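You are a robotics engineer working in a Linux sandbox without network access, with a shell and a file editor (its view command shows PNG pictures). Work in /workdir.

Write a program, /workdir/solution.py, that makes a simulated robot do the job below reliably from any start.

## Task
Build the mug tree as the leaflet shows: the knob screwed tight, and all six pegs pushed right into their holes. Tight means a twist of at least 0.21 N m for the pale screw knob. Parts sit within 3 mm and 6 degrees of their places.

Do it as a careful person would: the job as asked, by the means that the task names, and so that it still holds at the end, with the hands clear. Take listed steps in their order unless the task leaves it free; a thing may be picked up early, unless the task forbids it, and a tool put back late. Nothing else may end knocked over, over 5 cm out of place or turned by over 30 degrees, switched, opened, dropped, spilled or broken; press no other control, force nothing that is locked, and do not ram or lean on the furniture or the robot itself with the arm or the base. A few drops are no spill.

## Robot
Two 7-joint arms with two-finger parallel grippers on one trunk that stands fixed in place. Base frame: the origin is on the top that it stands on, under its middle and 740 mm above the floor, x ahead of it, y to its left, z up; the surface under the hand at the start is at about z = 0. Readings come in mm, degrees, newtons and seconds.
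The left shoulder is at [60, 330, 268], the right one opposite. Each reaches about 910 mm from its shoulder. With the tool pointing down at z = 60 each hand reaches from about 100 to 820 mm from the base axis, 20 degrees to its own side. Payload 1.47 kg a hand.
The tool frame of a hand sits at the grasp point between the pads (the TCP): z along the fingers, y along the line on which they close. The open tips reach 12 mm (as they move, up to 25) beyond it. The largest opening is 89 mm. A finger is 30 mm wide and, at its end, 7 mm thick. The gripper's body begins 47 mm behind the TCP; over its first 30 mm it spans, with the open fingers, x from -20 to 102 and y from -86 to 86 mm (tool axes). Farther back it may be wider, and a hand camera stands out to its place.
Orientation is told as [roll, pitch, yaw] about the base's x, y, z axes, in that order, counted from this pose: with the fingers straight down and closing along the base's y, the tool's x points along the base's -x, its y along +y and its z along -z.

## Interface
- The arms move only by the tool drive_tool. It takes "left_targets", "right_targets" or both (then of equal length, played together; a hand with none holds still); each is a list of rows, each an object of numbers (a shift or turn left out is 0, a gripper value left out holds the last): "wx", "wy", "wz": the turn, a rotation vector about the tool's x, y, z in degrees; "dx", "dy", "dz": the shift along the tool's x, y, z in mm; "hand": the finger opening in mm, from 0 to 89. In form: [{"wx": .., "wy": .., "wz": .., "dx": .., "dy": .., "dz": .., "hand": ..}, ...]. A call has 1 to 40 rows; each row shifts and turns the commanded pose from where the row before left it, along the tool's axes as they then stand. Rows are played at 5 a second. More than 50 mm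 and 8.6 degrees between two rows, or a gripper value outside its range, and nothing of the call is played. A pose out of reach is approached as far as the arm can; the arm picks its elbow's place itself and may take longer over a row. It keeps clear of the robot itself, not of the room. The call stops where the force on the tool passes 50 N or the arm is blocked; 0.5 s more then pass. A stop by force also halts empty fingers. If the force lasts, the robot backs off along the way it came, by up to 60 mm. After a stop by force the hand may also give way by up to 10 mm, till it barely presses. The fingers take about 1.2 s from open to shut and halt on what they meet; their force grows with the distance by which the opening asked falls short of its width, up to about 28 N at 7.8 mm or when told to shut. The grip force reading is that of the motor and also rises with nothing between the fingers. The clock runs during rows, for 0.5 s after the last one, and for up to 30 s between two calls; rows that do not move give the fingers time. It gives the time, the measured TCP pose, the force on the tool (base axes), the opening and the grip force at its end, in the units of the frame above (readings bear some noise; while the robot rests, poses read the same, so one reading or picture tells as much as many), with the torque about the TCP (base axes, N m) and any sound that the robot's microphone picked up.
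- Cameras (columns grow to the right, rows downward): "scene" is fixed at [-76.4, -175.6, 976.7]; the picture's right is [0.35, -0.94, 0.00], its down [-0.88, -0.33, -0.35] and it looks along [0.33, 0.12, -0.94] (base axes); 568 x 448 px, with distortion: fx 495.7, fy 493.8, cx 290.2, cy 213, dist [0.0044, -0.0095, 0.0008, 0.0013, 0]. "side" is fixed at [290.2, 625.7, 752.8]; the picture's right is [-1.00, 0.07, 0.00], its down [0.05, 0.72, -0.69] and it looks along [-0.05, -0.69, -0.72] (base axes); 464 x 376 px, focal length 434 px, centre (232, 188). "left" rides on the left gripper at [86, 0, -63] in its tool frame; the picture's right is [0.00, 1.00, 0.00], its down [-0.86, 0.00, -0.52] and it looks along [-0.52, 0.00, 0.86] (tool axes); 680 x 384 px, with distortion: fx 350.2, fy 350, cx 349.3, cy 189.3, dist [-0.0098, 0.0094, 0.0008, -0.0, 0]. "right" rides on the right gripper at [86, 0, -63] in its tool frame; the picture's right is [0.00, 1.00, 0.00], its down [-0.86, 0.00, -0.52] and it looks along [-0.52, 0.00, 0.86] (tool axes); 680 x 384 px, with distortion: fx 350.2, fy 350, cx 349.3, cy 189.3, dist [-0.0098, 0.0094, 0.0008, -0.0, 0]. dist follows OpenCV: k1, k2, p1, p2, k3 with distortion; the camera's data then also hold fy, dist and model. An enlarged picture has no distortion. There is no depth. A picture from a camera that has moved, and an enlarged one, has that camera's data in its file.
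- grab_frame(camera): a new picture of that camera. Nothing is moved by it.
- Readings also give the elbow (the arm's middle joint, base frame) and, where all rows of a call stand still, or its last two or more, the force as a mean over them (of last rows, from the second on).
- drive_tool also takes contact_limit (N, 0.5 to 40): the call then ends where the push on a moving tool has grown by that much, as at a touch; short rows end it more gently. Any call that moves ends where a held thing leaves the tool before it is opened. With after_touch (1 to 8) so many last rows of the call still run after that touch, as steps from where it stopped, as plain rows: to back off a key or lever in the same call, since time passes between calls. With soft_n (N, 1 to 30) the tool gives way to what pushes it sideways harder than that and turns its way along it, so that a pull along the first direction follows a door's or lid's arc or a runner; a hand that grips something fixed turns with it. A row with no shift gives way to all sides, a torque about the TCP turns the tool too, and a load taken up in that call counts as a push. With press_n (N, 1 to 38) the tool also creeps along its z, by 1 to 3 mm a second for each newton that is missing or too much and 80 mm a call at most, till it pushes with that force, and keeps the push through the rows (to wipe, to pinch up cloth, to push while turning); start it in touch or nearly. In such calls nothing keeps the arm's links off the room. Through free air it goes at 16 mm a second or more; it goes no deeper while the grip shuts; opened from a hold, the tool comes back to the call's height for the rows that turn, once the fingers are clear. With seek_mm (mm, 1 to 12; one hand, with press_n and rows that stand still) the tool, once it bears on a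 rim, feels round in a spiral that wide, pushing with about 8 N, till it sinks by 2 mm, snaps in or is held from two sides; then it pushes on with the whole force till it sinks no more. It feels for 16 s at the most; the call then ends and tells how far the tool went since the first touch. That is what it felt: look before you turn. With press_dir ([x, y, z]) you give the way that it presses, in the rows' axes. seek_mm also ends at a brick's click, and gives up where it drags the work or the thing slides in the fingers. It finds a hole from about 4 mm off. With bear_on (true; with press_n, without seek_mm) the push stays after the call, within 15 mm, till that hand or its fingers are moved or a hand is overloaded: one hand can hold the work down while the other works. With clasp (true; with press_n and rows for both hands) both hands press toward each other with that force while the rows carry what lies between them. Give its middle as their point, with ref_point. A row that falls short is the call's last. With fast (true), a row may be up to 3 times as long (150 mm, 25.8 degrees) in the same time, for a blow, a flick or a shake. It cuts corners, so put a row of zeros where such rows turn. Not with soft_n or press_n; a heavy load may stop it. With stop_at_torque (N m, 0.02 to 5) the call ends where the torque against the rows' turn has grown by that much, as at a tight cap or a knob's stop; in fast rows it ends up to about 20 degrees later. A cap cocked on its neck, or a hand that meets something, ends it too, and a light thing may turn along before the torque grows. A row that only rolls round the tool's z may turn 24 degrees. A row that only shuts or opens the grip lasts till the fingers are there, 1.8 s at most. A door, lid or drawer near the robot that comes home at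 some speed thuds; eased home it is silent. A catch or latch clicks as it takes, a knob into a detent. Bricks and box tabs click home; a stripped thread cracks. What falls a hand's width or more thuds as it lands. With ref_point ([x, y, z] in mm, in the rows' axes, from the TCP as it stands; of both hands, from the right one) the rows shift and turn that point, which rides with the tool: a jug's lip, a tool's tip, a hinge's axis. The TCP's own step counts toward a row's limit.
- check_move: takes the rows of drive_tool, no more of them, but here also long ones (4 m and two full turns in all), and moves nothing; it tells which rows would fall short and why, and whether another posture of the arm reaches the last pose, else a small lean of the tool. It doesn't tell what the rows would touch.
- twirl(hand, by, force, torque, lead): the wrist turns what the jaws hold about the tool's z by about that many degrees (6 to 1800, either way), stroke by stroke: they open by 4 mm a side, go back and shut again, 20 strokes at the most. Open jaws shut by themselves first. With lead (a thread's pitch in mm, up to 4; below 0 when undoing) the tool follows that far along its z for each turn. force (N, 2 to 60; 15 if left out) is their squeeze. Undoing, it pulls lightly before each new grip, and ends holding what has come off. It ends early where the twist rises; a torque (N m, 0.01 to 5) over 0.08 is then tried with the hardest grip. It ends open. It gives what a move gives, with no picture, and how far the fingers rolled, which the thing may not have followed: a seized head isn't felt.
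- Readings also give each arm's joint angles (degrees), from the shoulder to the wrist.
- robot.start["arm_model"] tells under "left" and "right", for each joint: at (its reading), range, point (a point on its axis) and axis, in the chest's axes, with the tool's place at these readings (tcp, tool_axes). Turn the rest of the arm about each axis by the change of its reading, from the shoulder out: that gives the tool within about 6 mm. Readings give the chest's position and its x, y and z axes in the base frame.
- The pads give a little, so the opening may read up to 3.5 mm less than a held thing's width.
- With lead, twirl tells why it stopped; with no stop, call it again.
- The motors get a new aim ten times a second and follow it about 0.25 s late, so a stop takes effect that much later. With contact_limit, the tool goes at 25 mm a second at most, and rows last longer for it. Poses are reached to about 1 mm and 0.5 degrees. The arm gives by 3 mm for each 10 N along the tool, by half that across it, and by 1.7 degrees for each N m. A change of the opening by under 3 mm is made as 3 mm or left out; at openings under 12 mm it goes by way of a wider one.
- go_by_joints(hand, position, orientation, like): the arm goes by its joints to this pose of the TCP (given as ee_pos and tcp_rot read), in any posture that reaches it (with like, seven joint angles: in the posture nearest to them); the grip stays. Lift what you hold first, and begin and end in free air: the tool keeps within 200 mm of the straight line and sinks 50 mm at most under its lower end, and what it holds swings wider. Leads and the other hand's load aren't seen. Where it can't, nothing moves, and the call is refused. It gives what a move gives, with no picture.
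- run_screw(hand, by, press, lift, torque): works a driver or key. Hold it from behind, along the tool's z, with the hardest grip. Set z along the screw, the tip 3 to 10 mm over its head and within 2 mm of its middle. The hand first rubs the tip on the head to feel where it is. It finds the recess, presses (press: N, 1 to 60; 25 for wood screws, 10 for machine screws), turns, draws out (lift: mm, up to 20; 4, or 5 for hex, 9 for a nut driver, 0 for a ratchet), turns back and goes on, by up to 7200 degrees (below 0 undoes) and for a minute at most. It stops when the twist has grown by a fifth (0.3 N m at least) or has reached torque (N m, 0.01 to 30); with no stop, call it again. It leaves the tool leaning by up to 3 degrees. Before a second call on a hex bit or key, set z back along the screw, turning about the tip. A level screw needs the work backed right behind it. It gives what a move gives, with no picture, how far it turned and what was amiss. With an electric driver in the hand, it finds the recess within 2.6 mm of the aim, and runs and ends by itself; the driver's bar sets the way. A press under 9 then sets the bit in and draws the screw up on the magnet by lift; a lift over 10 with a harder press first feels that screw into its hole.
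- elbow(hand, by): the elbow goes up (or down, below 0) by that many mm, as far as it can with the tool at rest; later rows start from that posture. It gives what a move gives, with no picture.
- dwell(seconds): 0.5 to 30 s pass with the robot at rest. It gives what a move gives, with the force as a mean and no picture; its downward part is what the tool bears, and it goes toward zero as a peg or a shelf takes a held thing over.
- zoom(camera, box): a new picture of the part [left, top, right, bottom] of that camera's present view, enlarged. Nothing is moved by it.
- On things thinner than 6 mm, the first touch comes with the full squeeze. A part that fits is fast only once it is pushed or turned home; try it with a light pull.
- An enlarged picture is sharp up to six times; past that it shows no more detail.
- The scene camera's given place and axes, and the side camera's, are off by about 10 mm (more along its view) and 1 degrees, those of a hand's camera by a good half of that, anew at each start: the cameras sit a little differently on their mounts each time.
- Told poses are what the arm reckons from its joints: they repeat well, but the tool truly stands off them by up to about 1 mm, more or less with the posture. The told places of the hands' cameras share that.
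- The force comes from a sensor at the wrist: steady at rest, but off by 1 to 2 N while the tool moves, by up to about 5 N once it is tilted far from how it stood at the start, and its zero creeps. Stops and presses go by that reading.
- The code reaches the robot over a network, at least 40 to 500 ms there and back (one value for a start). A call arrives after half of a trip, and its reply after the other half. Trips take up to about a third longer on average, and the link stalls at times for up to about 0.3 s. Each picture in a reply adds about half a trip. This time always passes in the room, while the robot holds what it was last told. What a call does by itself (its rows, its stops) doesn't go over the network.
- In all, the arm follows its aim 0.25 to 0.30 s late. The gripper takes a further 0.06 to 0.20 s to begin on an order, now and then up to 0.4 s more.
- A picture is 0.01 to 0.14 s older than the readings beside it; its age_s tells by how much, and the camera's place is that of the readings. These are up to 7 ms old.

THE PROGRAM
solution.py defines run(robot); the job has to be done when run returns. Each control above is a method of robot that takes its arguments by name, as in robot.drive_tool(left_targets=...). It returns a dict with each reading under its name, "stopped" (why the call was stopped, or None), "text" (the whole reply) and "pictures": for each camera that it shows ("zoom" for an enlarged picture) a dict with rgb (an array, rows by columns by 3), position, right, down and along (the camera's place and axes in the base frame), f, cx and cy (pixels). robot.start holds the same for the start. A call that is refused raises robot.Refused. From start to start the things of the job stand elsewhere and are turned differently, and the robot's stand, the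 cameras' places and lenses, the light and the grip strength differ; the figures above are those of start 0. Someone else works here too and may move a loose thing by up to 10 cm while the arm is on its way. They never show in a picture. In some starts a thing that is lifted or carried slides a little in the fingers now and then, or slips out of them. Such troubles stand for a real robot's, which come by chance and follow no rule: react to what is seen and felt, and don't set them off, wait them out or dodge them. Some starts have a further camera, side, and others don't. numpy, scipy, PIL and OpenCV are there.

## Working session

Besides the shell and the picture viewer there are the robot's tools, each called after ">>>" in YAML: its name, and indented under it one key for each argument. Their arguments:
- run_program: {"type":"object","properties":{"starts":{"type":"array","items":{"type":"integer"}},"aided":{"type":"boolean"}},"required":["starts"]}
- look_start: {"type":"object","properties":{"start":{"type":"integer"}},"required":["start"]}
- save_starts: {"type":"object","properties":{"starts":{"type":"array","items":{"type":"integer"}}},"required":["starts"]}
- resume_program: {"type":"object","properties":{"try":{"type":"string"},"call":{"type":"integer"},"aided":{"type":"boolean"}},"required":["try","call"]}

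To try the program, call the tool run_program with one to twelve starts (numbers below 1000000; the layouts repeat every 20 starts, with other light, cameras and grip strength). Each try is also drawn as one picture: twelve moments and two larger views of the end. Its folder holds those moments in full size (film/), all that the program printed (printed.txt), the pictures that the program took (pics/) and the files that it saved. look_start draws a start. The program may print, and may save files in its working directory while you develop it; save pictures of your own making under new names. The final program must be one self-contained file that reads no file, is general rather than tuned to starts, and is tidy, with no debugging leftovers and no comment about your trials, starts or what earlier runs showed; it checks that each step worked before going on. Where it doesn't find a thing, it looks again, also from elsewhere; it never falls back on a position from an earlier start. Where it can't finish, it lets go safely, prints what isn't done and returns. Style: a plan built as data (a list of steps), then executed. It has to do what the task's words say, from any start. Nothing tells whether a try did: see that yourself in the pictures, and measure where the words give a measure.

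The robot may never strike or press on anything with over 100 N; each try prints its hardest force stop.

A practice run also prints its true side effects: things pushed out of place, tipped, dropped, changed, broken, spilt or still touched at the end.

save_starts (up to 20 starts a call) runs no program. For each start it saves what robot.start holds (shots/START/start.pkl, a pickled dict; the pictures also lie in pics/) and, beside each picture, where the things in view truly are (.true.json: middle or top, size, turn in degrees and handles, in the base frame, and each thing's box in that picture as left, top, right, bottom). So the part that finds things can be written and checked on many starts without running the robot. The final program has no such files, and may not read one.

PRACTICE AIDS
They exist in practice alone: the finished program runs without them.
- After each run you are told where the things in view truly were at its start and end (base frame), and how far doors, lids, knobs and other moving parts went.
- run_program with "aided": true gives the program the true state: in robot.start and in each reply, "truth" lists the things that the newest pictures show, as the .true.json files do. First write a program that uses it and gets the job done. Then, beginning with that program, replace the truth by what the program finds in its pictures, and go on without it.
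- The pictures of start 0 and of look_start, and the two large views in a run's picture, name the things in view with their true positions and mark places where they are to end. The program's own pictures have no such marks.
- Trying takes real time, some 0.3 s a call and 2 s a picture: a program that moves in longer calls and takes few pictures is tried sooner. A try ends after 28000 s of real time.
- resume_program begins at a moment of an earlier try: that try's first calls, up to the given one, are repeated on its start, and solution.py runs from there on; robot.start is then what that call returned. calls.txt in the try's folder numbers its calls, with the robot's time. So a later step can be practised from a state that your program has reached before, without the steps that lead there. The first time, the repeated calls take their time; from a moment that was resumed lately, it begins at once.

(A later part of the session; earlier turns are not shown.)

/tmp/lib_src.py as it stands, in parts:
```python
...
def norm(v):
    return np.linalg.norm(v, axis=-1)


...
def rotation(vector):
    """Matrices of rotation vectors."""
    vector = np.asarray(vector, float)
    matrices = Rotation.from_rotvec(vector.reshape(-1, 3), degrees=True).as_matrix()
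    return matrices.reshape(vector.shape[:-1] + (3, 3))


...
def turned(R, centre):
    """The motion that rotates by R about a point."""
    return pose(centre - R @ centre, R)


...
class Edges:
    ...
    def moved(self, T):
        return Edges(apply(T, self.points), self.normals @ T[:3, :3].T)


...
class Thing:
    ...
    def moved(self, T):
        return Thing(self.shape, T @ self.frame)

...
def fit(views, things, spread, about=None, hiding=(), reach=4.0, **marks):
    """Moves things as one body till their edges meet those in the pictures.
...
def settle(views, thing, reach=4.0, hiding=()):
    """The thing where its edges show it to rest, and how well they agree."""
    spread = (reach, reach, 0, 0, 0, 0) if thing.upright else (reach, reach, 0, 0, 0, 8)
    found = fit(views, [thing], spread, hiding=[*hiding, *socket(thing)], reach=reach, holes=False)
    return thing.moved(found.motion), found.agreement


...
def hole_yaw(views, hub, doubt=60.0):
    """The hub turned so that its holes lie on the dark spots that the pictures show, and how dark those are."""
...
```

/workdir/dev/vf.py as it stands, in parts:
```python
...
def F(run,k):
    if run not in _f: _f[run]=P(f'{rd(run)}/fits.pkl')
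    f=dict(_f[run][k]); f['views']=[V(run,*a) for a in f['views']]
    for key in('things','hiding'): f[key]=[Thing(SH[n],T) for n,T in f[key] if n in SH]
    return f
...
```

View /workdir/dev/m.png

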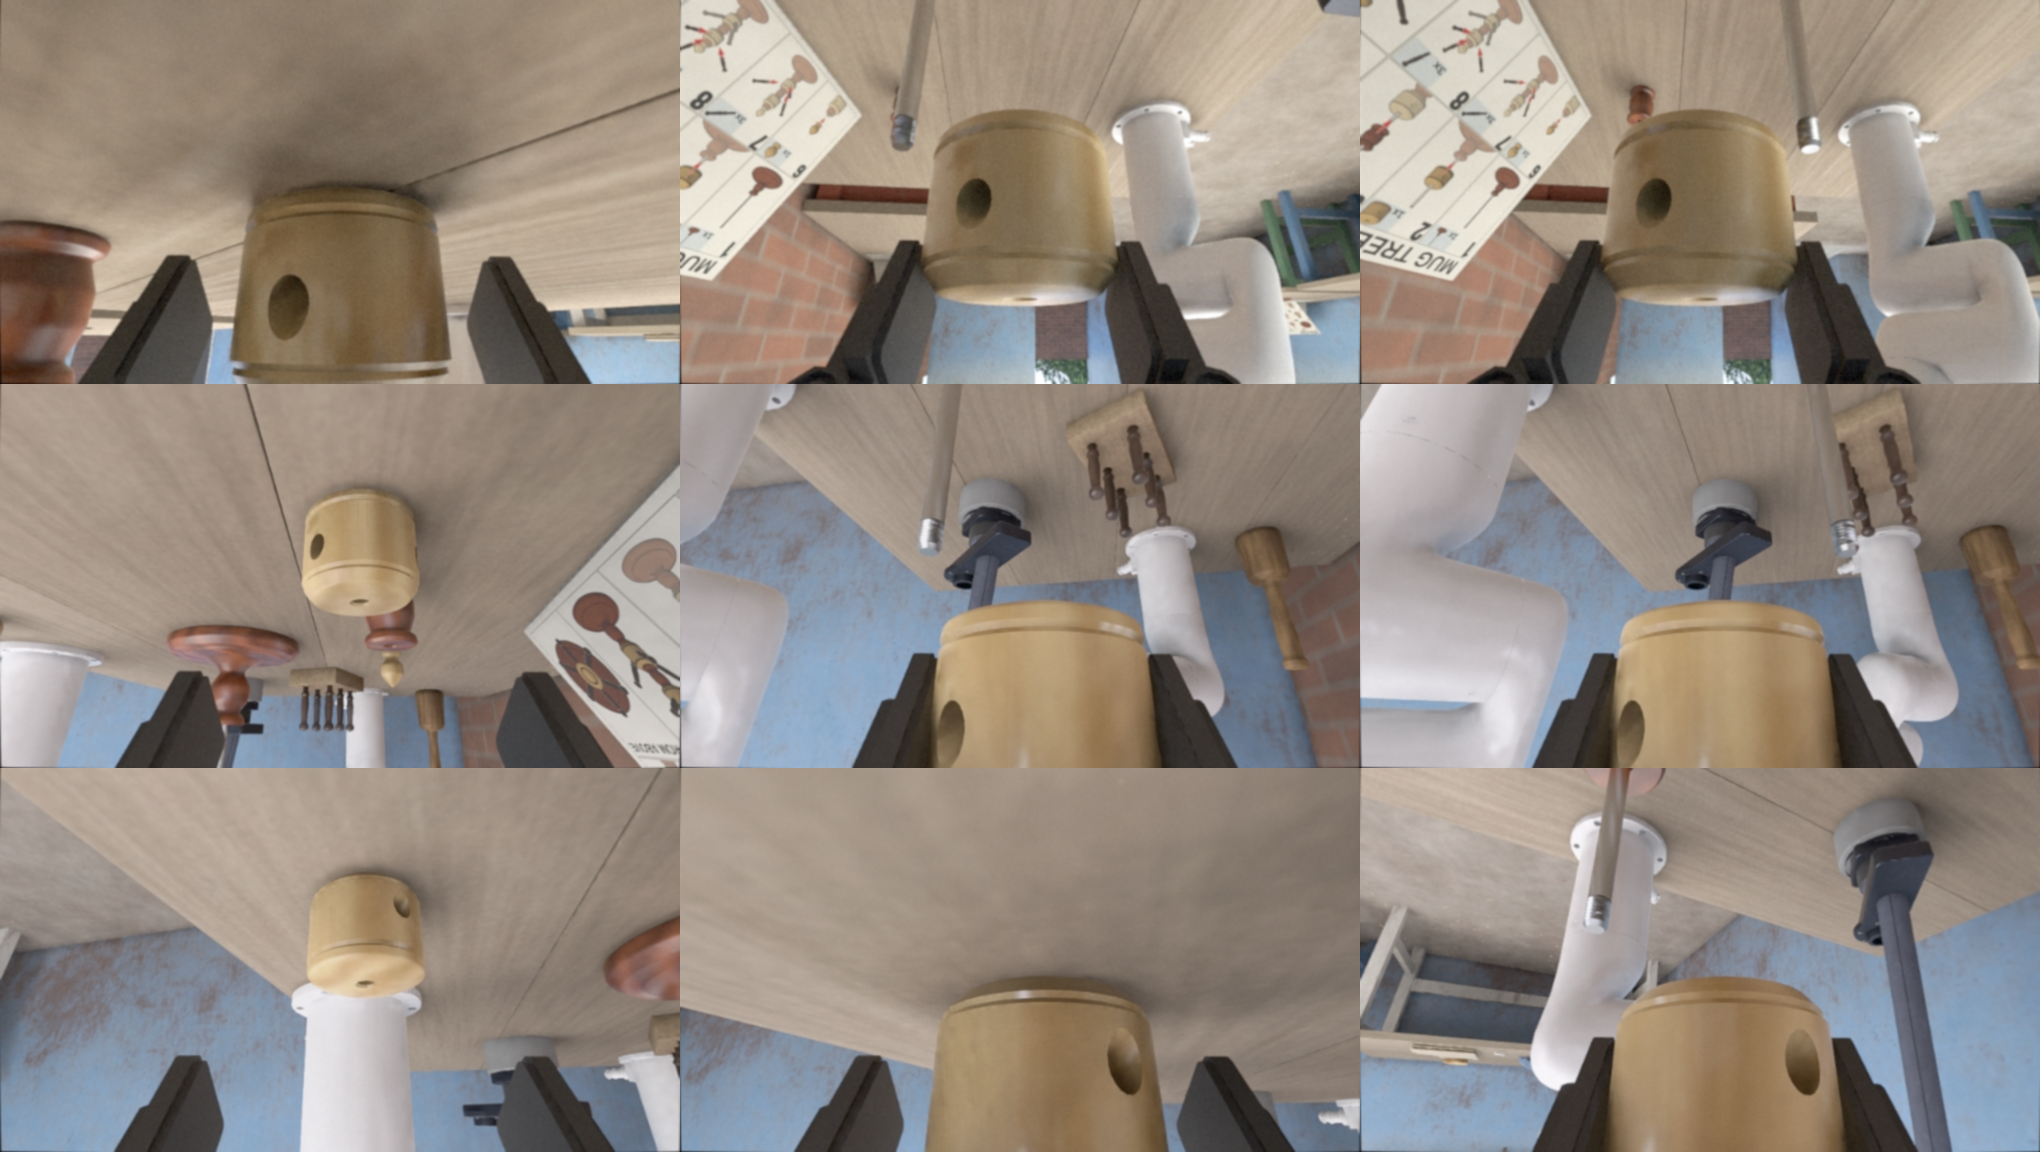

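```bash
cd /workdir && ls runs; cat dev/off.py; cat > dev/t24.py <<'E'
# upright vs inverted hub in inspect views
import sys,re; sys.path.insert(0,'/workdir/dev')
from vf import *
for run in sorted(glob.glob('/workdir/runs/0*')):
    if not os.path.exists(run+'/fits.pkl'): continue
    for line in open(run+'/log.txt'):
        m=re.search(r"fit#(\d+) (\S*confirm>settle) v\[(\d+)\] \['hub'\]",line)
        if not m: continue
        try: f=F(run,int(m.group(1)))
        except Exception as e: continue
        v=f['views'][0]; t=f['things'][0].moved(f['motion'])
        out=[]
        for flip in (0,180):
            u=t.moved(turned(rotation([flip,0,0]),t.middle))
            s,a=settle([v],u,6); h,d=hole_yaw([v],s)
            g=fit([v],[h],(1,1,0,0,0,2),None,(),2)
            out.append((round(a,2),round(float(d),2),round(g.agreement,2)))
        print(os.path.basename(run),m.group(2)[:8],m.group(3),'dist %.0f'%norm(v.eye-t.middle),out)
E
python3 dev/t24.py
```

```text
002_start0
003_start0
004_start0
005_start0
006_start1
007_start1
008_start1
009_start1
010_start20
010_start24
010_start26
010_start31
010_start33
010_start34
011_start1
012_start1
013_start1
013_start12
014_start1
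014_start12
015_start1
015_start2
015_start3
015_start5
016_start1
016_start12
016_start2
016_start3
017_start1
017_start12
017_start2
017_start3
018_start10
018_start15
018_start5
018_start8
019_start10
019_start28
019_start5
019_start8
020_start41
020_start44
020_start53
import sys,pickle,glob,json,time
sys.path.insert(0,'/workdir/dev')
def lib(*extra):
    g={'__name__':'lib'}; import types; m=types.ModuleType('lib'); sys.modules['lib']=m
    src=''.join(open(f).read() for f in sorted(glob.glob('/workdir/src/*.py'))+list(extra))
    open('/tmp/lib_src.py','w').write(src)
    exec(compile(src,'/tmp/lib_src.py','exec'),m.__dict__); return m
class Fake:
    class Refused(Exception): pass
    def __init__(s,n): s.start=pickle.load(open(f'/workdir/shots/{n}/start.pkl','rb'))
def P(f): return pickle.load(open(f,'rb'))
015_start1 take>con 7 dist 195 [(0.99, 0.7, 0.99), (0.72, 0.12, 0.66)]
015_start1 take>con 8 dist 117 [(0.76, 0.7, 0.78), (0.71, 0.07, 0.65)]
015_start2 take>con 7 dist 188 [(0.96, 0.7, 0.94), (0.73, 0.08, 0.66)]
015_start2 take>con 8 dist 115 [(0.96, 0.69, 0.9), (0.85, 0.17, 0.77)]
015_start2 take>con 17 dist 178 [(0.88, 0.7, 0.87), (0.67, 0.07, 0.64)]
015_start2 take>con 18 dist 105 [(0.95, 0.69, 0.93), (0.85, 0.07, 0.81)]
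015_start5 take>con 7 dist 200 [(0.97, 1.2, 0.95), (0.7, 0.14, 0.71)]
015_start5 take>con 8 dist 128 [(0.94, 1.04, 0.98), (0.75, 0.13, 0.72)]
015_start5 take>con 27 dist 189 [(0.97, 0.7, 0.97), (0.75, 0.08, 0.74)]
015_start5 take>con 28 dist 110 [(0.87, 0.67, 0.91), (0.76, 0.07, 0.67)]
016_start1 take>con 7 dist 196 [(0.97, 0.7, 0.96), (0.73, 0.09, 0.65)]
016_start1 take>con 8 dist 119 [(0.72, 0.7, 0.75), (0.68, 0.04, 0.61)]
016_start1 take>con 17 dist 191 [(1.0, 1.19, 0.99), (0.77, 0.07, 0.63)]
016_start1 take>con 18 dist 113 [(1.0, 0.79, 0.98), (0.86, 0.06, 0.71)]
016_start12 take>con 7 dist 187 [(0.95, 0.7, 0.98), (0.77, 0.14, 0.72)]
016_start12 take>con 8 dist 109 [(0.88, 0.62, 0.91), (0.96, 0.06, 0.83)]
016_start12 take>con 17 dist 189 [(1.0, 0.82, 0.99), (0.75, 0.08, 0.63)]
016_start12 take>con 18 dist 111 [(0.85, 0.63, 0.85), (0.77, 0.06, 0.64)]
016_start2 take>con 7 dist 188 [(0.97, 0.7, 0.94), (0.68, 0.1, 0.61)]
016_start2 take>con 8 dist 113 [(0.95, 0.7, 0.88), (0.84, 0.14, 0.76)]
016_start2 take>con 17 dist 180 [(0.99, 0.7, 0.99), (0.68, 0.09, 0.67)]
016_start2 take>con 18 dist 105 [(0.96, 0.69, 0.96), (0.82, 0.1, 0.75)]
017_start1 take>con 7 dist 191 [(0.99, 0.7, 0.97), (0.65, 0.12, 0.66)]
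017_start1 take>con 8 dist 113 [(0.99, 0.7, 0.98), (0.8, 0.13, 0.72)]
017_start1 take>con 17 dist 192 [(0.99, 0.7, 0.99), (0.72, 0.15, 0.67)]
017_start1 take>con 18 dist 113 [(1.0, 0.69, 0.98), (0.8, 0.05, 0.69)]
017_start12 take>con 7 dist 186 [(1.0, 0.7, 0.99), (0.8, 0.07, 0.73)]
017_start12 take>con 8 dist 108 [(0.89, 0.66, 0.93), (0.8, 0.04, 0.7)]
017_start12 take>con 19 dist 196 [(0.97, 0.7, 0.95), (0.66, 0.09, 0.63)]
017_start12 take>con 20 dist 119 [(0.27, 0.54, 0.36), (0.21, 0.17, 0.31)]
017_start12 take>con 27 dist 187 [(0.97, 0.7, 0.95), (0.83, 0.13, 0.81)]
017_start12 take>con 28 dist 110 [(0.89, 0.66, 0.89), (0.87, 0.14, 0.79)]
017_start2 take>con 7 dist 189 [(0.98, 0.7, 0.94), (0.72, 0.1, 0.65)]
017_start2 take>con 8 dist 113 [(0.94, 0.69, 0.85), (0.8, 0.14, 0.76)]
017_start2 take>con 17 dist 179 [(0.99, 0.7, 0.98), (0.72, 0.1, 0.67)]
017_start2 take>con 18 dist 104 [(0.96, 0.7, 0.95), (0.87, 0.06, 0.77)]
017_start3 take>con 7 dist 196 [(0.99, 0.7, 0.97), (0.75, 0.08, 0.63)]
017_start3 take>con 8 dist 121 [(0.99, 0.67, 1.0), (0.87, 0.22, 0.87)]
017_start3 take>con 23 dist 176 [(0.98, 0.69, 0.97), (0.85, 0.09, 0.78)]
017_start3 take>con 24 dist 98 [(0.99, 0.61, 0.98), (0.87, 0.06, 0.77)]
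018_start10 take>con 7 dist 205 [(0.29, 0.4, 0.28), (0.25, 0.26, 0.29)]
018_start15 take>con 7 dist 197 [(0.98, 0.7, 0.96), (0.66, 0.1, 0.62)]
018_start15 take>con 8 dist 120 [(0.99, 0.66, 0.99), (0.78, 0.09, 0.65)]
018_start5 take>con 7 dist 186 [(0.98, 0.7, 0.99), (0.78, 0.11, 0.71)]
018_start5 take>con 8 dist 108 [(0.8, 0.62, 0.79), (0.77, 0.11, 0.75)]
018_start8 take>con 7 dist 198 [(0.94, 0.89, 0.93), (0.65, 0.05, 0.61)]
018_start8 take>con 8 dist 122 [(0.97, 0.73, 0.94), (0.81, 0.04, 0.7)]
019_start10 take>con 7 dist 203 [(0.98, 0.98, 0.97), (0.78, 0.08, 0.69)]
019_start10 take>con 8 dist 126 [(0.99, 0.84, 0.87), (0.72, 0.18, 0.7)]
019_start28 take>con 7 dist 181 [(0.96, 0.91, 0.97), (0.81, 0.12, 0.74)]
019_start28 take>con 8 dist 103 [(0.78, 0.63, 0.87), (0.86, 0.11, 0.72)]
019_start5 take>con 7 dist 187 [(0.99, 0.7, 1.0), (0.83, 0.12, 0.75)]
019_start5 take>con 8 dist 109 [(0.88, 0.64, 0.89), (0.78, 0.12, 0.73)]
019_start8 take>con 7 dist 199 [(0.93, 0.86, 0.94), (0.74, 0.05, 0.7)]
019_start8 take>con 8 dist 121 [(0.99, 0.64, 0.96), (0.83, 0.01, 0.77)]
020_start41 inspect> 7 dist 188 [(0.97, 0.7, 0.97), (0.75, 0.15, 0.77)]
020_start41 take>con 8 dist 107 [(0.98, 0.7, 0.97), (0.82, 0.09, 0.76)]
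020_start44 inspect> 7 dist 190 [(0.84, 0.79, 0.88), (0.7, 0.05, 0.62)]
020_start44 take>con 8 dist 114 [(0.96, 0.71, 0.95), (0.74, 0.1, 0.71)]
020_start44 inspect> 17 dist 193 [(0.98, 0.7, 0.93), (0.78, 0.12, 0.76)]
020_start44 take>con 18 dist 111 [(0.9, 0.69, 0.82), (0.8, 0.03, 0.76)]
020_start53 inspect> 7 dist 180 [(0.98, 1.36, 0.99), (0.76, 0.09, 0.67)]
020_start53 take>con 8 dist 103 [(0.78, 0.58, 0.85), (0.87, 0.05, 0.83)]
020_start53 inspect> 15 dist 182 [(1.0, 0.7, 0.98), (0.84, 0.11, 0.77)]
020_start53 take>con 16 dist 105 [(0.81, 0.49, 0.83), (0.73, 0.09, 0.54)]
020_start53 inspect> 25 dist 184 [(0.88, 0.04, 0.75), (1.0, 0.29, 0.98)]
020_start53 take>con 26 dist 101 [(0.57, 0.16, 0.6), (0.83, 0.26, 0.81)]
```

```bash
cd /workdir && cat dev/t21.py; grep -h "measure_peg" runs/020_start44/log.txt | awk '{print $1,$(NF-1),$NF}' | head -40 | tr '\n' ';'; echo; sed -n 1,200p dev/fake.py
```

```text
import sys; sys.path.insert(0,'/workdir/dev')
from vf import *
np.set_printoptions(precision=1,sign=' ')
run=sys.argv[1]; fits=P(f'{rd(run)}/fits.pkl'); seen={}
for k,f in enumerate(fits):
    if f['things'][0][0]=='peg' and f['reach']==12: seen[f['views'][0][0]]=k
def measure(views,load):
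    pivot=pose(apply(load.frame,UP*49)); out=[]
    for p in (0,-6,6,-12,12,-18,18,-25,25):
        tr=load.moved(turned(rotation([0,p,0]),pivot[:3,3]))
        f=fit(views,[tr],(SX,0.3,2.5,0.3,3,0.3),pivot,reach=4,holes=False); out.append((f.agreement-abs(p)*0.002,p,tr.moved(f.motion),f))
    return out
SX=float(os.environ.get('SX',.6))
for n,k in list(seen.items())[int(sys.argv[2]):int(sys.argv[3]):int(sys.argv[4])]:
    d=P(f'{rd(run)}/v{n:03d}.pkl'); tool=d['tool']; t=min([t for t in d['truth'] if 'mug peg' in t['name']],key=lambda t:norm(np.array(t['centre'])-tool[:3,3]))
    c=apply(inverse(tool),t['centre']); f=F(run,k); [setattr(v,'in_way',np.empty((0,4))) for v in f['views']]
    base=Thing(PEG,pose([0,0,65.5],np.diag([1.,-1,-1])))
    t0=time.time(); out=measure(f['views'],base); s,p,est,ff=max(out,key=lambda o:o[0])
    tilt_tool=angle_between(-tool[:3,2],UP)
    print(n,k,'true',c,'pivot %.0f'%(t['tilt']-tilt_tool),'| est',est.middle,'%.1f'%np.degrees(np.arcsin(-est.axis[0])),'tip',est.place,'ag %.2f n%d'%(ff.agreement,ff.count),' '.join('%d:%.2f'%(o[1],o[3].agreement) for o in out),'%.1fs'%(time.time()-t0))
442.2 ag1.00 n52;442.2 ag1.00 n52;442.2 ag1.00 n53;442.2 ag1.00 n53;442.2 ag0.76 n56;442.2 ag0.60 n50;442.2 ag0.57 n58;442.2 ag0.67 n46;442.2 ag0.48 n57;442.2 ag1.00 n52;442.2 ag0.91 n50;442.2 ag0.91 n53;444.5 ag0.96 n54;444.5 ag0.96 n54;444.5 ag0.96 n54;444.5 ag0.98 n53;444.5 ag0.74 n54;444.5 ag0.66 n50;444.5 ag0.51 n55;444.5 ag0.65 n49;444.5 ag0.48 n55;444.5 ag0.98 n53;444.5 ag0.93 n50;444.5 ag0.75 n59;502.9 ag0.96 n54;502.9 ag0.96 n54;502.9 ag0.96 n54;502.9 ag0.89 n54;502.9 ag0.96 n54;502.9 ag0.74 n48;502.9 ag0.54 n58;502.9 ag0.53 n47;502.9 ag0.38 n55;502.9 ag0.96 n54;502.9 ag0.86 n48;502.9 ag0.96 n54;505.7 ag1.00 n53;505.7 ag1.00 n53;505.7 ag1.00 n53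;505.7 ag0.89 n51;
# crude offline stand-in: python3 dev/fake.py N [N...]   (env DROP=shape:count, MOVE=shape, V=1)
import sys,os; sys.path.insert(0,'/workdir/dev')
os.environ['OMP_NUM_THREADS']=os.environ['OPENBLAS_NUM_THREADS']='1'
from off import *
if os.environ.get('SPY'): os.makedirs('/tmp/spy%s'%sys.argv[1],exist_ok=True); os.chdir('/tmp/spy%s'%sys.argv[1])
L=lib(*['/workdir/dev/spy.py',*os.environ.get('X','').split()]*bool(os.environ.get('SPY'))); from lib import *
cv2.setNumThreads(1)
np.set_printoptions(suppress=True,linewidth=200,precision=1)
COL={'pale':(205,178,118),'red':(135,70,48),'dark':(62,50,42),'steel':(200,205,210),'brown':(110,82,48)}
TABLE=(142,126,104)
TM=Turned('mallet','brown',[(33,0),(37,12),(35,70),(28,88),(13,100),(13,220),(17,230),(10,240)])
EXTRA={4:(645,-390),13:(180,-449),14:(109,-520)}
class Sim:
    class Refused(Exception): pass
    def __init__(s,n):
        s.rng=np.random.default_rng(n); n%=20
        s.start=P(f'/workdir/shots/{n}/start.pkl'); T={}
        for f in glob.glob(f'/workdir/shots/{n}/pics/*.true.json'):
            for t in json.load(open(f))['things']: T[tuple(t['centre'])]=t
        s.things=[]; s.leaflet=upright([495,590,0],2); s.block=None
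        for t in T.values():
            c=np.array([*t['centre'][:2],0.]); nm=t['name']
            if 'leaflet' in nm: s.leaflet=upright(c,t['yaw']+90)@pose([-96.5,0,0])
            elif 'block' in nm: pass
            elif 'foot' in nm: s.foot=Thing(FOOT,upright(c)); s.rod=Thing(ROD,upright(c))
            elif 'mallet' in nm: s.things.append(Thing(TM,upright(c)))
            else:
                sh={'hub':HUB,'spacer':SPACER,'collar':COLLAR,'knob':KNOB,'peg':PEG}[nm.split()[-1]]
                s.things.append(Thing(sh,shifted(lying(sh,t['yaw']+180),c) if t['tilt'] else upright(c+UP*8*(sh is PEG),t['yaw'])))
        if n in EXTRA: s.things.append(Thing(TM,upright([*EXTRA[n],0])))
        s.sockets=[t.place.copy() for t in s.things if t.shape is PEG]
        s.wall=Bench(Rig(s)).wall; s.tree=[s.foot,s.rod]; s.clock=0; s.calls=0; s.pics=0; s.low=(99,''); s.screwed=0; s.j3=0
        s.arm={}
        for side in ('left','right'):
            lk=Linkage(s.start,side); j=np.array(s.start[side+'_joint angles']); T=lk.forward(j[None])[0][0]
            s.arm[side]=dict(lk=lk,j=j,T=T,o=88.8,held=None,fixed=None,F=np.zeros(3),tq=0.)
        s.start.update(s.reply()|{'pictures':s.start['pictures']})
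        s.drop=os.environ.get('DROP'); s.mv=os.environ.get('MOVE'); s.carry=0
    def reply(s,stopped=None,text=''):
        r=dict(stopped=stopped,text=text,clock=s.clock,pictures={}); s.calls+=1
        for k,a in s.arm.items():
            r|={k+'_ee_pos':a['T'][:3,3].round(1),k+'_tcp_rot':Rotation.from_matrix(a['T'][:3,:3]@FINGERS_DOWN).as_euler('xyz',degrees=True).round(1),k+'_contact_force':a['F'],k+'_ft_torque':[0,0,a['tq']],k+'_opening':a['o'],k+'_joint angles':a['j'],k+'_gripper_force':0}
        return r
    def dwell(s,seconds): s.clock+=seconds; return s.reply()
    def go_by_joints(s,hand,position,orientation,like):
        a=s.arm[hand]; j,sh=a['lk'].follow(np.array(like),a['T'][None,None]); s.clock+=2
        if sh.max()>2: print('   by joints refused',a['j'],like); raise s.Refused()
        dev=norm(a['lk'].forward(np.linspace(a['j'],j[0,0],20))[0][:,:3,3]-a['T'][:3,3]).max()
        if dev>200: print('   by joints strays',dev,a['j'],j[0,0]); raise s.Refused()
        a['j']=j[0,0]; return s.reply()
    def poses(s,a,rows):
        T=a['T']; out=[]
        for r in rows: T=T@pose([r.get(k,0) for k in('dx','dy','dz')],rotation([r.get(k,0) for k in('wx','wy','wz')])); out.append(T)
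        return np.array(out)
    def check_move(s,**k):
        (key,rows),=k.items(); a=s.arm[key.split('_')[0]]; _,short=a['lk'].follow(a['j'],resample(a['T'],s.poses(a,rows),30,6)[None])
        return dict(text='would fall short' if short.max()>8 else 'ok')
    def blocked(s,a,T):
        if a['held']:
            t=a['held'][0]; F=T@a['held'][1]; p=F[:3,3]
            if t.shape is PEG:
                return any(norm(p-m)<30 and (m-p)@ax>22 for m,ax in s.holes())
            if norm((p-s.foot.place)[:2])<20 and p[2]>90:
                if norm((p-s.foot.place)[:2])>2.5: return p[2]<281
                return p[2]<(279.5 if t.shape is KNOB else max([98]+[u.place[2]+u.shape.height for u in s.tree[2:]]))
            return p[2]<0
        tip=apply(T,[0,0,fingertip_reach(a['o'])]); c=min((apply(T,[x,0,fingertip_reach(a["o"])]) for x in (-15,15)),key=lambda p:p[2])
        if a['o']>55 and norm((c-s.foot.place)[:2])<70 and c[2]<19: return True
        for u in s.tree:
            q=apply(inverse(u.frame),tip)
            if u.shape is PEG and a['o']<5 and norm(q[:2])<6 and q[2]<95: return True
    def holes(s): return [(apply(h.frame,hole(g)[0]),h.frame[:3,:3]@hole(g)[1]) for h in s.tree if h.shape is HUB for g in HOLE_BEARINGS]
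    def fingers(s,a,o):
        if o>a['o']+1:
            if a['held']:
                t=a['held'][0]; p=t.place; a['held']=None
                if t.shape is PEG:
                    for m,ax in s.holes():
                        if norm(p-m)<30: s.err.append(norm(np.cross(p-m,ax))); s.rolls.append(round(float(np.degrees(np.arcsin(min(1,abs(a['T'][2,1])/.766)))))); t.frame=pose(m-22*ax,swing(UP,ax)); s.tree.append(t); s.things.remove(t)
                elif p[2]>90: s.tree.append(t); s.things.remove(t)
                elif t.upright: t.frame=upright(p*[1,1,0],t.yaw)
                else: t.frame=shifted(lying(t.shape,bearing(t.axis)),t.middle*[1,1,0])
            a['fixed']=None; a['o']=min(o,88.8); a['tq']=0
        elif o<a['o']-1 and not a['held'] and not a['fixed']:
            a['o']=o
            for t in s.things+s.tree:
                if t.shape in GRIPS and o<10:
                    g=GRIPS[t.shape]; q=apply(inverse(a['T'])@t.frame,UP*g.height)
                    if abs(q[0])<15 and abs(q[1])<12 and -10<q[2]<fingertip_reach(g.width):
                        a['o']=g.width
                        if t in s.tree: a['fixed']=t
                        else: a['held']=(t,pose([0,-q[1],0])@inverse(a['T'])@t.frame); s.carry=0
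    err=[]
    def drive_tool(s,contact_limit=None,stop_at_torque=None,press_n=None,press_dir=None,bear_on=None,seek_mm=None,**k):
        (key,rows),=k.items(); side=key.split('_')[0]; a=s.arm[side]; stop=None
        assert 1<=len(rows)<=40
        for r in rows:
            sh,tu=norm(np.array([r.get(k,0) for k in('dx','dy','dz')])),np.array([r.get(k,0) for k in('wx','wy','wz')])
            assert sh<=50 and (norm(tu)<=8.6 or (norm(tu[:2])<1e-3 and abs(tu[2])<=24)),r
        for r,T in zip(rows,s.poses(a,rows)):
            if 'hand' in r: s.clock+=abs(max(r['hand'],a['o']*bool(a['held'] or a['fixed']))-a['o'])/75; s.fingers(a,r['hand'])
            d=norm(T[:3,3]-a['T'][:3,3]); s.clock+=max(.2,d/25 if contact_limit else 0)
            if contact_limit:
                for q in line(a['T'],T,int(d*3)+1):
                    if s.blocked(a,q): T=q; stop='the force on the tool changed by as much as was asked'; break
            turn=-bearing((T@inverse(a['T']))[:3,0]); f=a['fixed']
            if f and f.shape is KNOB:
                if s.screwed<2500 or s.pressed(side):
                    s.screwed+=turn; f.frame=upright(s.foot.place+UP*max(270,279-s.screwed/360*1.25)); a['tq']=np.clip((s.screwed-2500)/60,0,.29)
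                    if stop_at_torque and a['tq']>stop_at_torque: stop='the torque grew'
                else:
                    for u in s.tree: u.frame=turned(rotation(-UP*turn),s.foot.place.copy())@u.frame
            elif f: f.frame=turned(rotation(-UP*turn),s.foot.place.copy())@f.frame
            j,short=a['lk'].follow(a['j'],T[None,None]); a['j']=j[0,0]; a['T']=T; s.j3=max(s.j3,abs(a['j'][2]))
            if short.max()>4: print('   SHORT',side,a['j'],short); a['T']=a['lk'].forward(a['j'][None])[0][0]
            if a['held']:
                t=a['held'][0]; t.frame=T@a['held'][1]; s.carry+=d
                if s.drop and t.shape.name==s.drop and s.carry>150:
                    s.drop=None; a['held']=None; a['o']=0; stop='left the tool'; t.frame=shifted(lying(t.shape,s.rng.uniform(0,360)),s.spot(t)); print('   DROPPED to',t.middle)
            s.room(side,a)
            if s.mv:
                for t in s.things:
                    if t.shape.name==s.mv and norm(t.middle-T[:3,3])<170:
                        s.mv=None; d=s.spot(t)-t.middle*[1,1,0]; print('   MOVED by',d)
                        for u in s.things:
                            if u is t or (t.shape is PEG and u.shape is PEG): u.frame=shifted(u.frame,d)
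                        if t.shape is PEG: s.sockets=[p+d for p in s.sockets]
                        break
            if stop: break
        a['F']=np.zeros(3)
        if a['held'] and a['held'][0].shape is KNOB: a['F'][2]=np.clip((279-a['held'][0].place[2])*2.5,-6,6)
        if a['held'] and a['held'][0].shape is PEG and any(norm(a['held'][0].place-m)<30 for m,_ in s.holes()): pass
        s.clock+=.8; return s.reply(stop)
    def spot(s,t):
        while True:
            p=t.middle*[1,1,0]+heading(s.rng.uniform(0,360))*s.rng.uniform(40,100)
            if s.obst([u for u in s.things if u is t or t.shape is u.shape is PEG and t.upright and t.place[2]<9],t.shape is not PEG or t.place[2]>9).gap(np.r_[p+UP*70,0][None]*[1,1,0,0]+[0,0,22,0])[0]>(45 if t.shape is not PEG else 60) and norm(p[:2]-[60,330])>110 and norm(p[:2]-[60,-330])>110: return p
    def pressed(s,side):
        o=s.arm['left' if side=='right' else 'right']; return o['o']>55 and norm(o['T'][:3,3]-s.foot.place)<100
    def obst(s,skip=(),block=True):
        o=Obstacles(TRUNK+[(*p[:2],30,0,28) for p in s.sockets if block],[],s.leaflet,s.wall)
        for t in s.things+s.tree:
            if t not in skip:
                if t.upright: o.cylinders+=t.cylinders()
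                else: o.balls+=list(t.balls())
        return o
    def balls(s,a):
        h=hand_balls(a['o']); return np.r_[np.c_[apply(a['T'],h[:,:3]),h[:,3]],a['lk'].balls(a['j'][None])[0]]
    def room(s,side,a):
        tip=apply(a['T'],[0,0,15]); skip=[t for t in s.things+s.tree if norm(t.middle-tip)<(62 if t.shape is not FOOT else 90)]+[b['held'][0] for b in s.arm.values() if b['held']]
        o=s.obst(skip); o.balls=o.balls+list(s.balls(s.arm['left' if side=='right' else 'right'])); g=o.gap(s.balls(a)[:-3])
        if g.min()<s.low[0]: 
            q=s.balls(a)[g.argmin()][None]; parts=dict(cyl=Obstacles(o.cylinders),balls=Obstacles(balls=o.balls),leaf=Obstacles(leaflet=o.leaflet,wall=(UP*0,999)),wall=Obstacles(wall=o.wall),table=Obstacles())
            s.low=(round(float(g.min()),1),f'{side} ball{g.argmin()} {q[0,:3].round()} {min(parts,key=lambda k:parts[k].gap(q)[0]-(k=="table")*.1)} t={s.clock:.0f}')
    def render(s,side,box):
        a=s.arm[side]; lens=s.start['pictures'][side]; H,W=lens['rgb'].shape[:2]; z=W/(box[2]-box[0]) if box else 1; o=box[:2] if box else (0,0)
        pic=dict(rgb=np.zeros((H,W,3),np.uint8),f=lens['f']*z,cx=(lens['cx']-o[0])*z,cy=(lens['cy']-o[1])*z); v=View(pic,a['T']@pose(CAMERA_PLACE,CAMERA_AXES))
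        im=np.empty((H,W,3),np.uint8); im[:]=TABLE; items=[]
        def poly(p,c,hull=True):
            if (v.depth(p)>3).all():
                q=np.clip(v.project(p),-9000,9000).astype(np.float32); cv2.fillConvexPoly(im2,np.round((cv2.convexHull(q)*2+.5)*8).astype(np.int32),c,shift=3)
        im2=cv2.resize(im,None,fx=2,fy=2)
        for p in s.sockets: poly(np.array(list(itertools.product((-26,26),(-26,26),(0,28))))+p*[1,1,0],(135,115,88))
        poly(apply(s.leaflet,LEAFLET_FACE),(205,212,215))
        for t in s.things+s.tree:
            sh=t.shape; prof=sh.profile
            if sh is ROD: prof=np.array([(4,max([98]+[u.place[2]+u.shape.height for u in s.tree[2:] if u.shape is not PEG])),*prof[1:]])
            if sh is ROD and prof[0,1]>279: continue
            lo=20 if sh is PEG and (t.upright and t.place[2]<9) else 24 if sh is PEG and t in s.tree else -1
            if lo>0: prof=np.r_[[[5,lo]],prof[1:]]
            rings=apply(t.frame,Turned('','',prof).rings(48)); items.append((norm(t.middle-v.eye)-(60 if sh is ROD or (sh is PEG and t.place[2]>100 and (v.eye-s.foot.place)@(t.axis*[1,1,0])>0) else 0)+200*(sh is FOOT),t,rings))
        for _,t,rings in sorted(items,key=lambda i:-i[0]):
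            for r0,r1 in zip(rings,rings[1:]): poly(np.r_[r0,r1],COL[t.shape.colour] if t not in s.tree or t.shape is PEG else tuple(int(c*(1-.12*(s.tree.index(t)%2))) for c in COL[t.shape.colour]))
            for g in HOLE_BEARINGS if t.shape is HUB else ():
                if unit(apply(inverse(t.frame),v.eye)-hole(g)[0])@heading(g)>.1: poly(apply(t.frame,hole_rim(g,heading(np.arange(0,360,15.)))),(90,70,40))
            e=apply(inverse(t.frame),v.eye)
            if t.shape.bore and e[2]>t.shape.height: poly(apply(t.frame,heading(np.arange(0,360,15.))*4.6+UP*t.shape.height),(50,40,30))
        for b in finger_blocks(a['o'])[:4]: poly(apply(a['T'],b),(35,35,36))
        pic['rgb']=np.clip(cv2.resize(im2,(W,H),interpolation=cv2.INTER_AREA)+s.noise,0,255).astype(np.uint8); s.pics+=1
        if os.environ.get('V'): cv2.imwrite(f'/tmp/fk/{s.pics:03d}.png',pic['rgb'][...,::-1])
        return pic
    noise=np.random.default_rng(0).normal(0,1.5,(384,680,3)).astype(np.float32)
    def grab_frame(s,camera): return s.reply()|{'pictures':{camera:s.render(camera,None)}}
    def zoom(s,camera,box): return s.reply()|{'pictures':{'zoom':s.render(camera,box)}}
L.camera_mount=lambda views:(pose(CAMERA_PLACE,CAMERA_AXES),1.0)
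if os.environ.get('WHY'):
    from why import why
    _go=L.Hands.go
    def go(h,arm,choices,opening=None):
        try: return _go(h,arm,choices,opening)
        except L.Trouble as t:
            if 'no way' in str(t):
                print(t,arm.aim[:3,3],arm.joints,'other',h.rig.other(arm).aim[:3,3],h.rig.other(arm).duty,h.rig.other(arm).joints); why(L,L.Planner(arm,h.bench,opening,arm.load),choices); sys.exit()
            raise
    L.Hands.go=go
if __name__=='__main__':
    os.makedirs('/tmp/fk',exist_ok=True); co=L.carry_out
    for n in map(int,sys.argv[1:]):
        s=Sim(n); s.noise=np.resize(Sim.noise,s.start['pictures']['left']['rgb'].shape); s.err=[]; s.rolls=[]; t0=time.time(); marks=[]
        def spy(b,name,*a):
```

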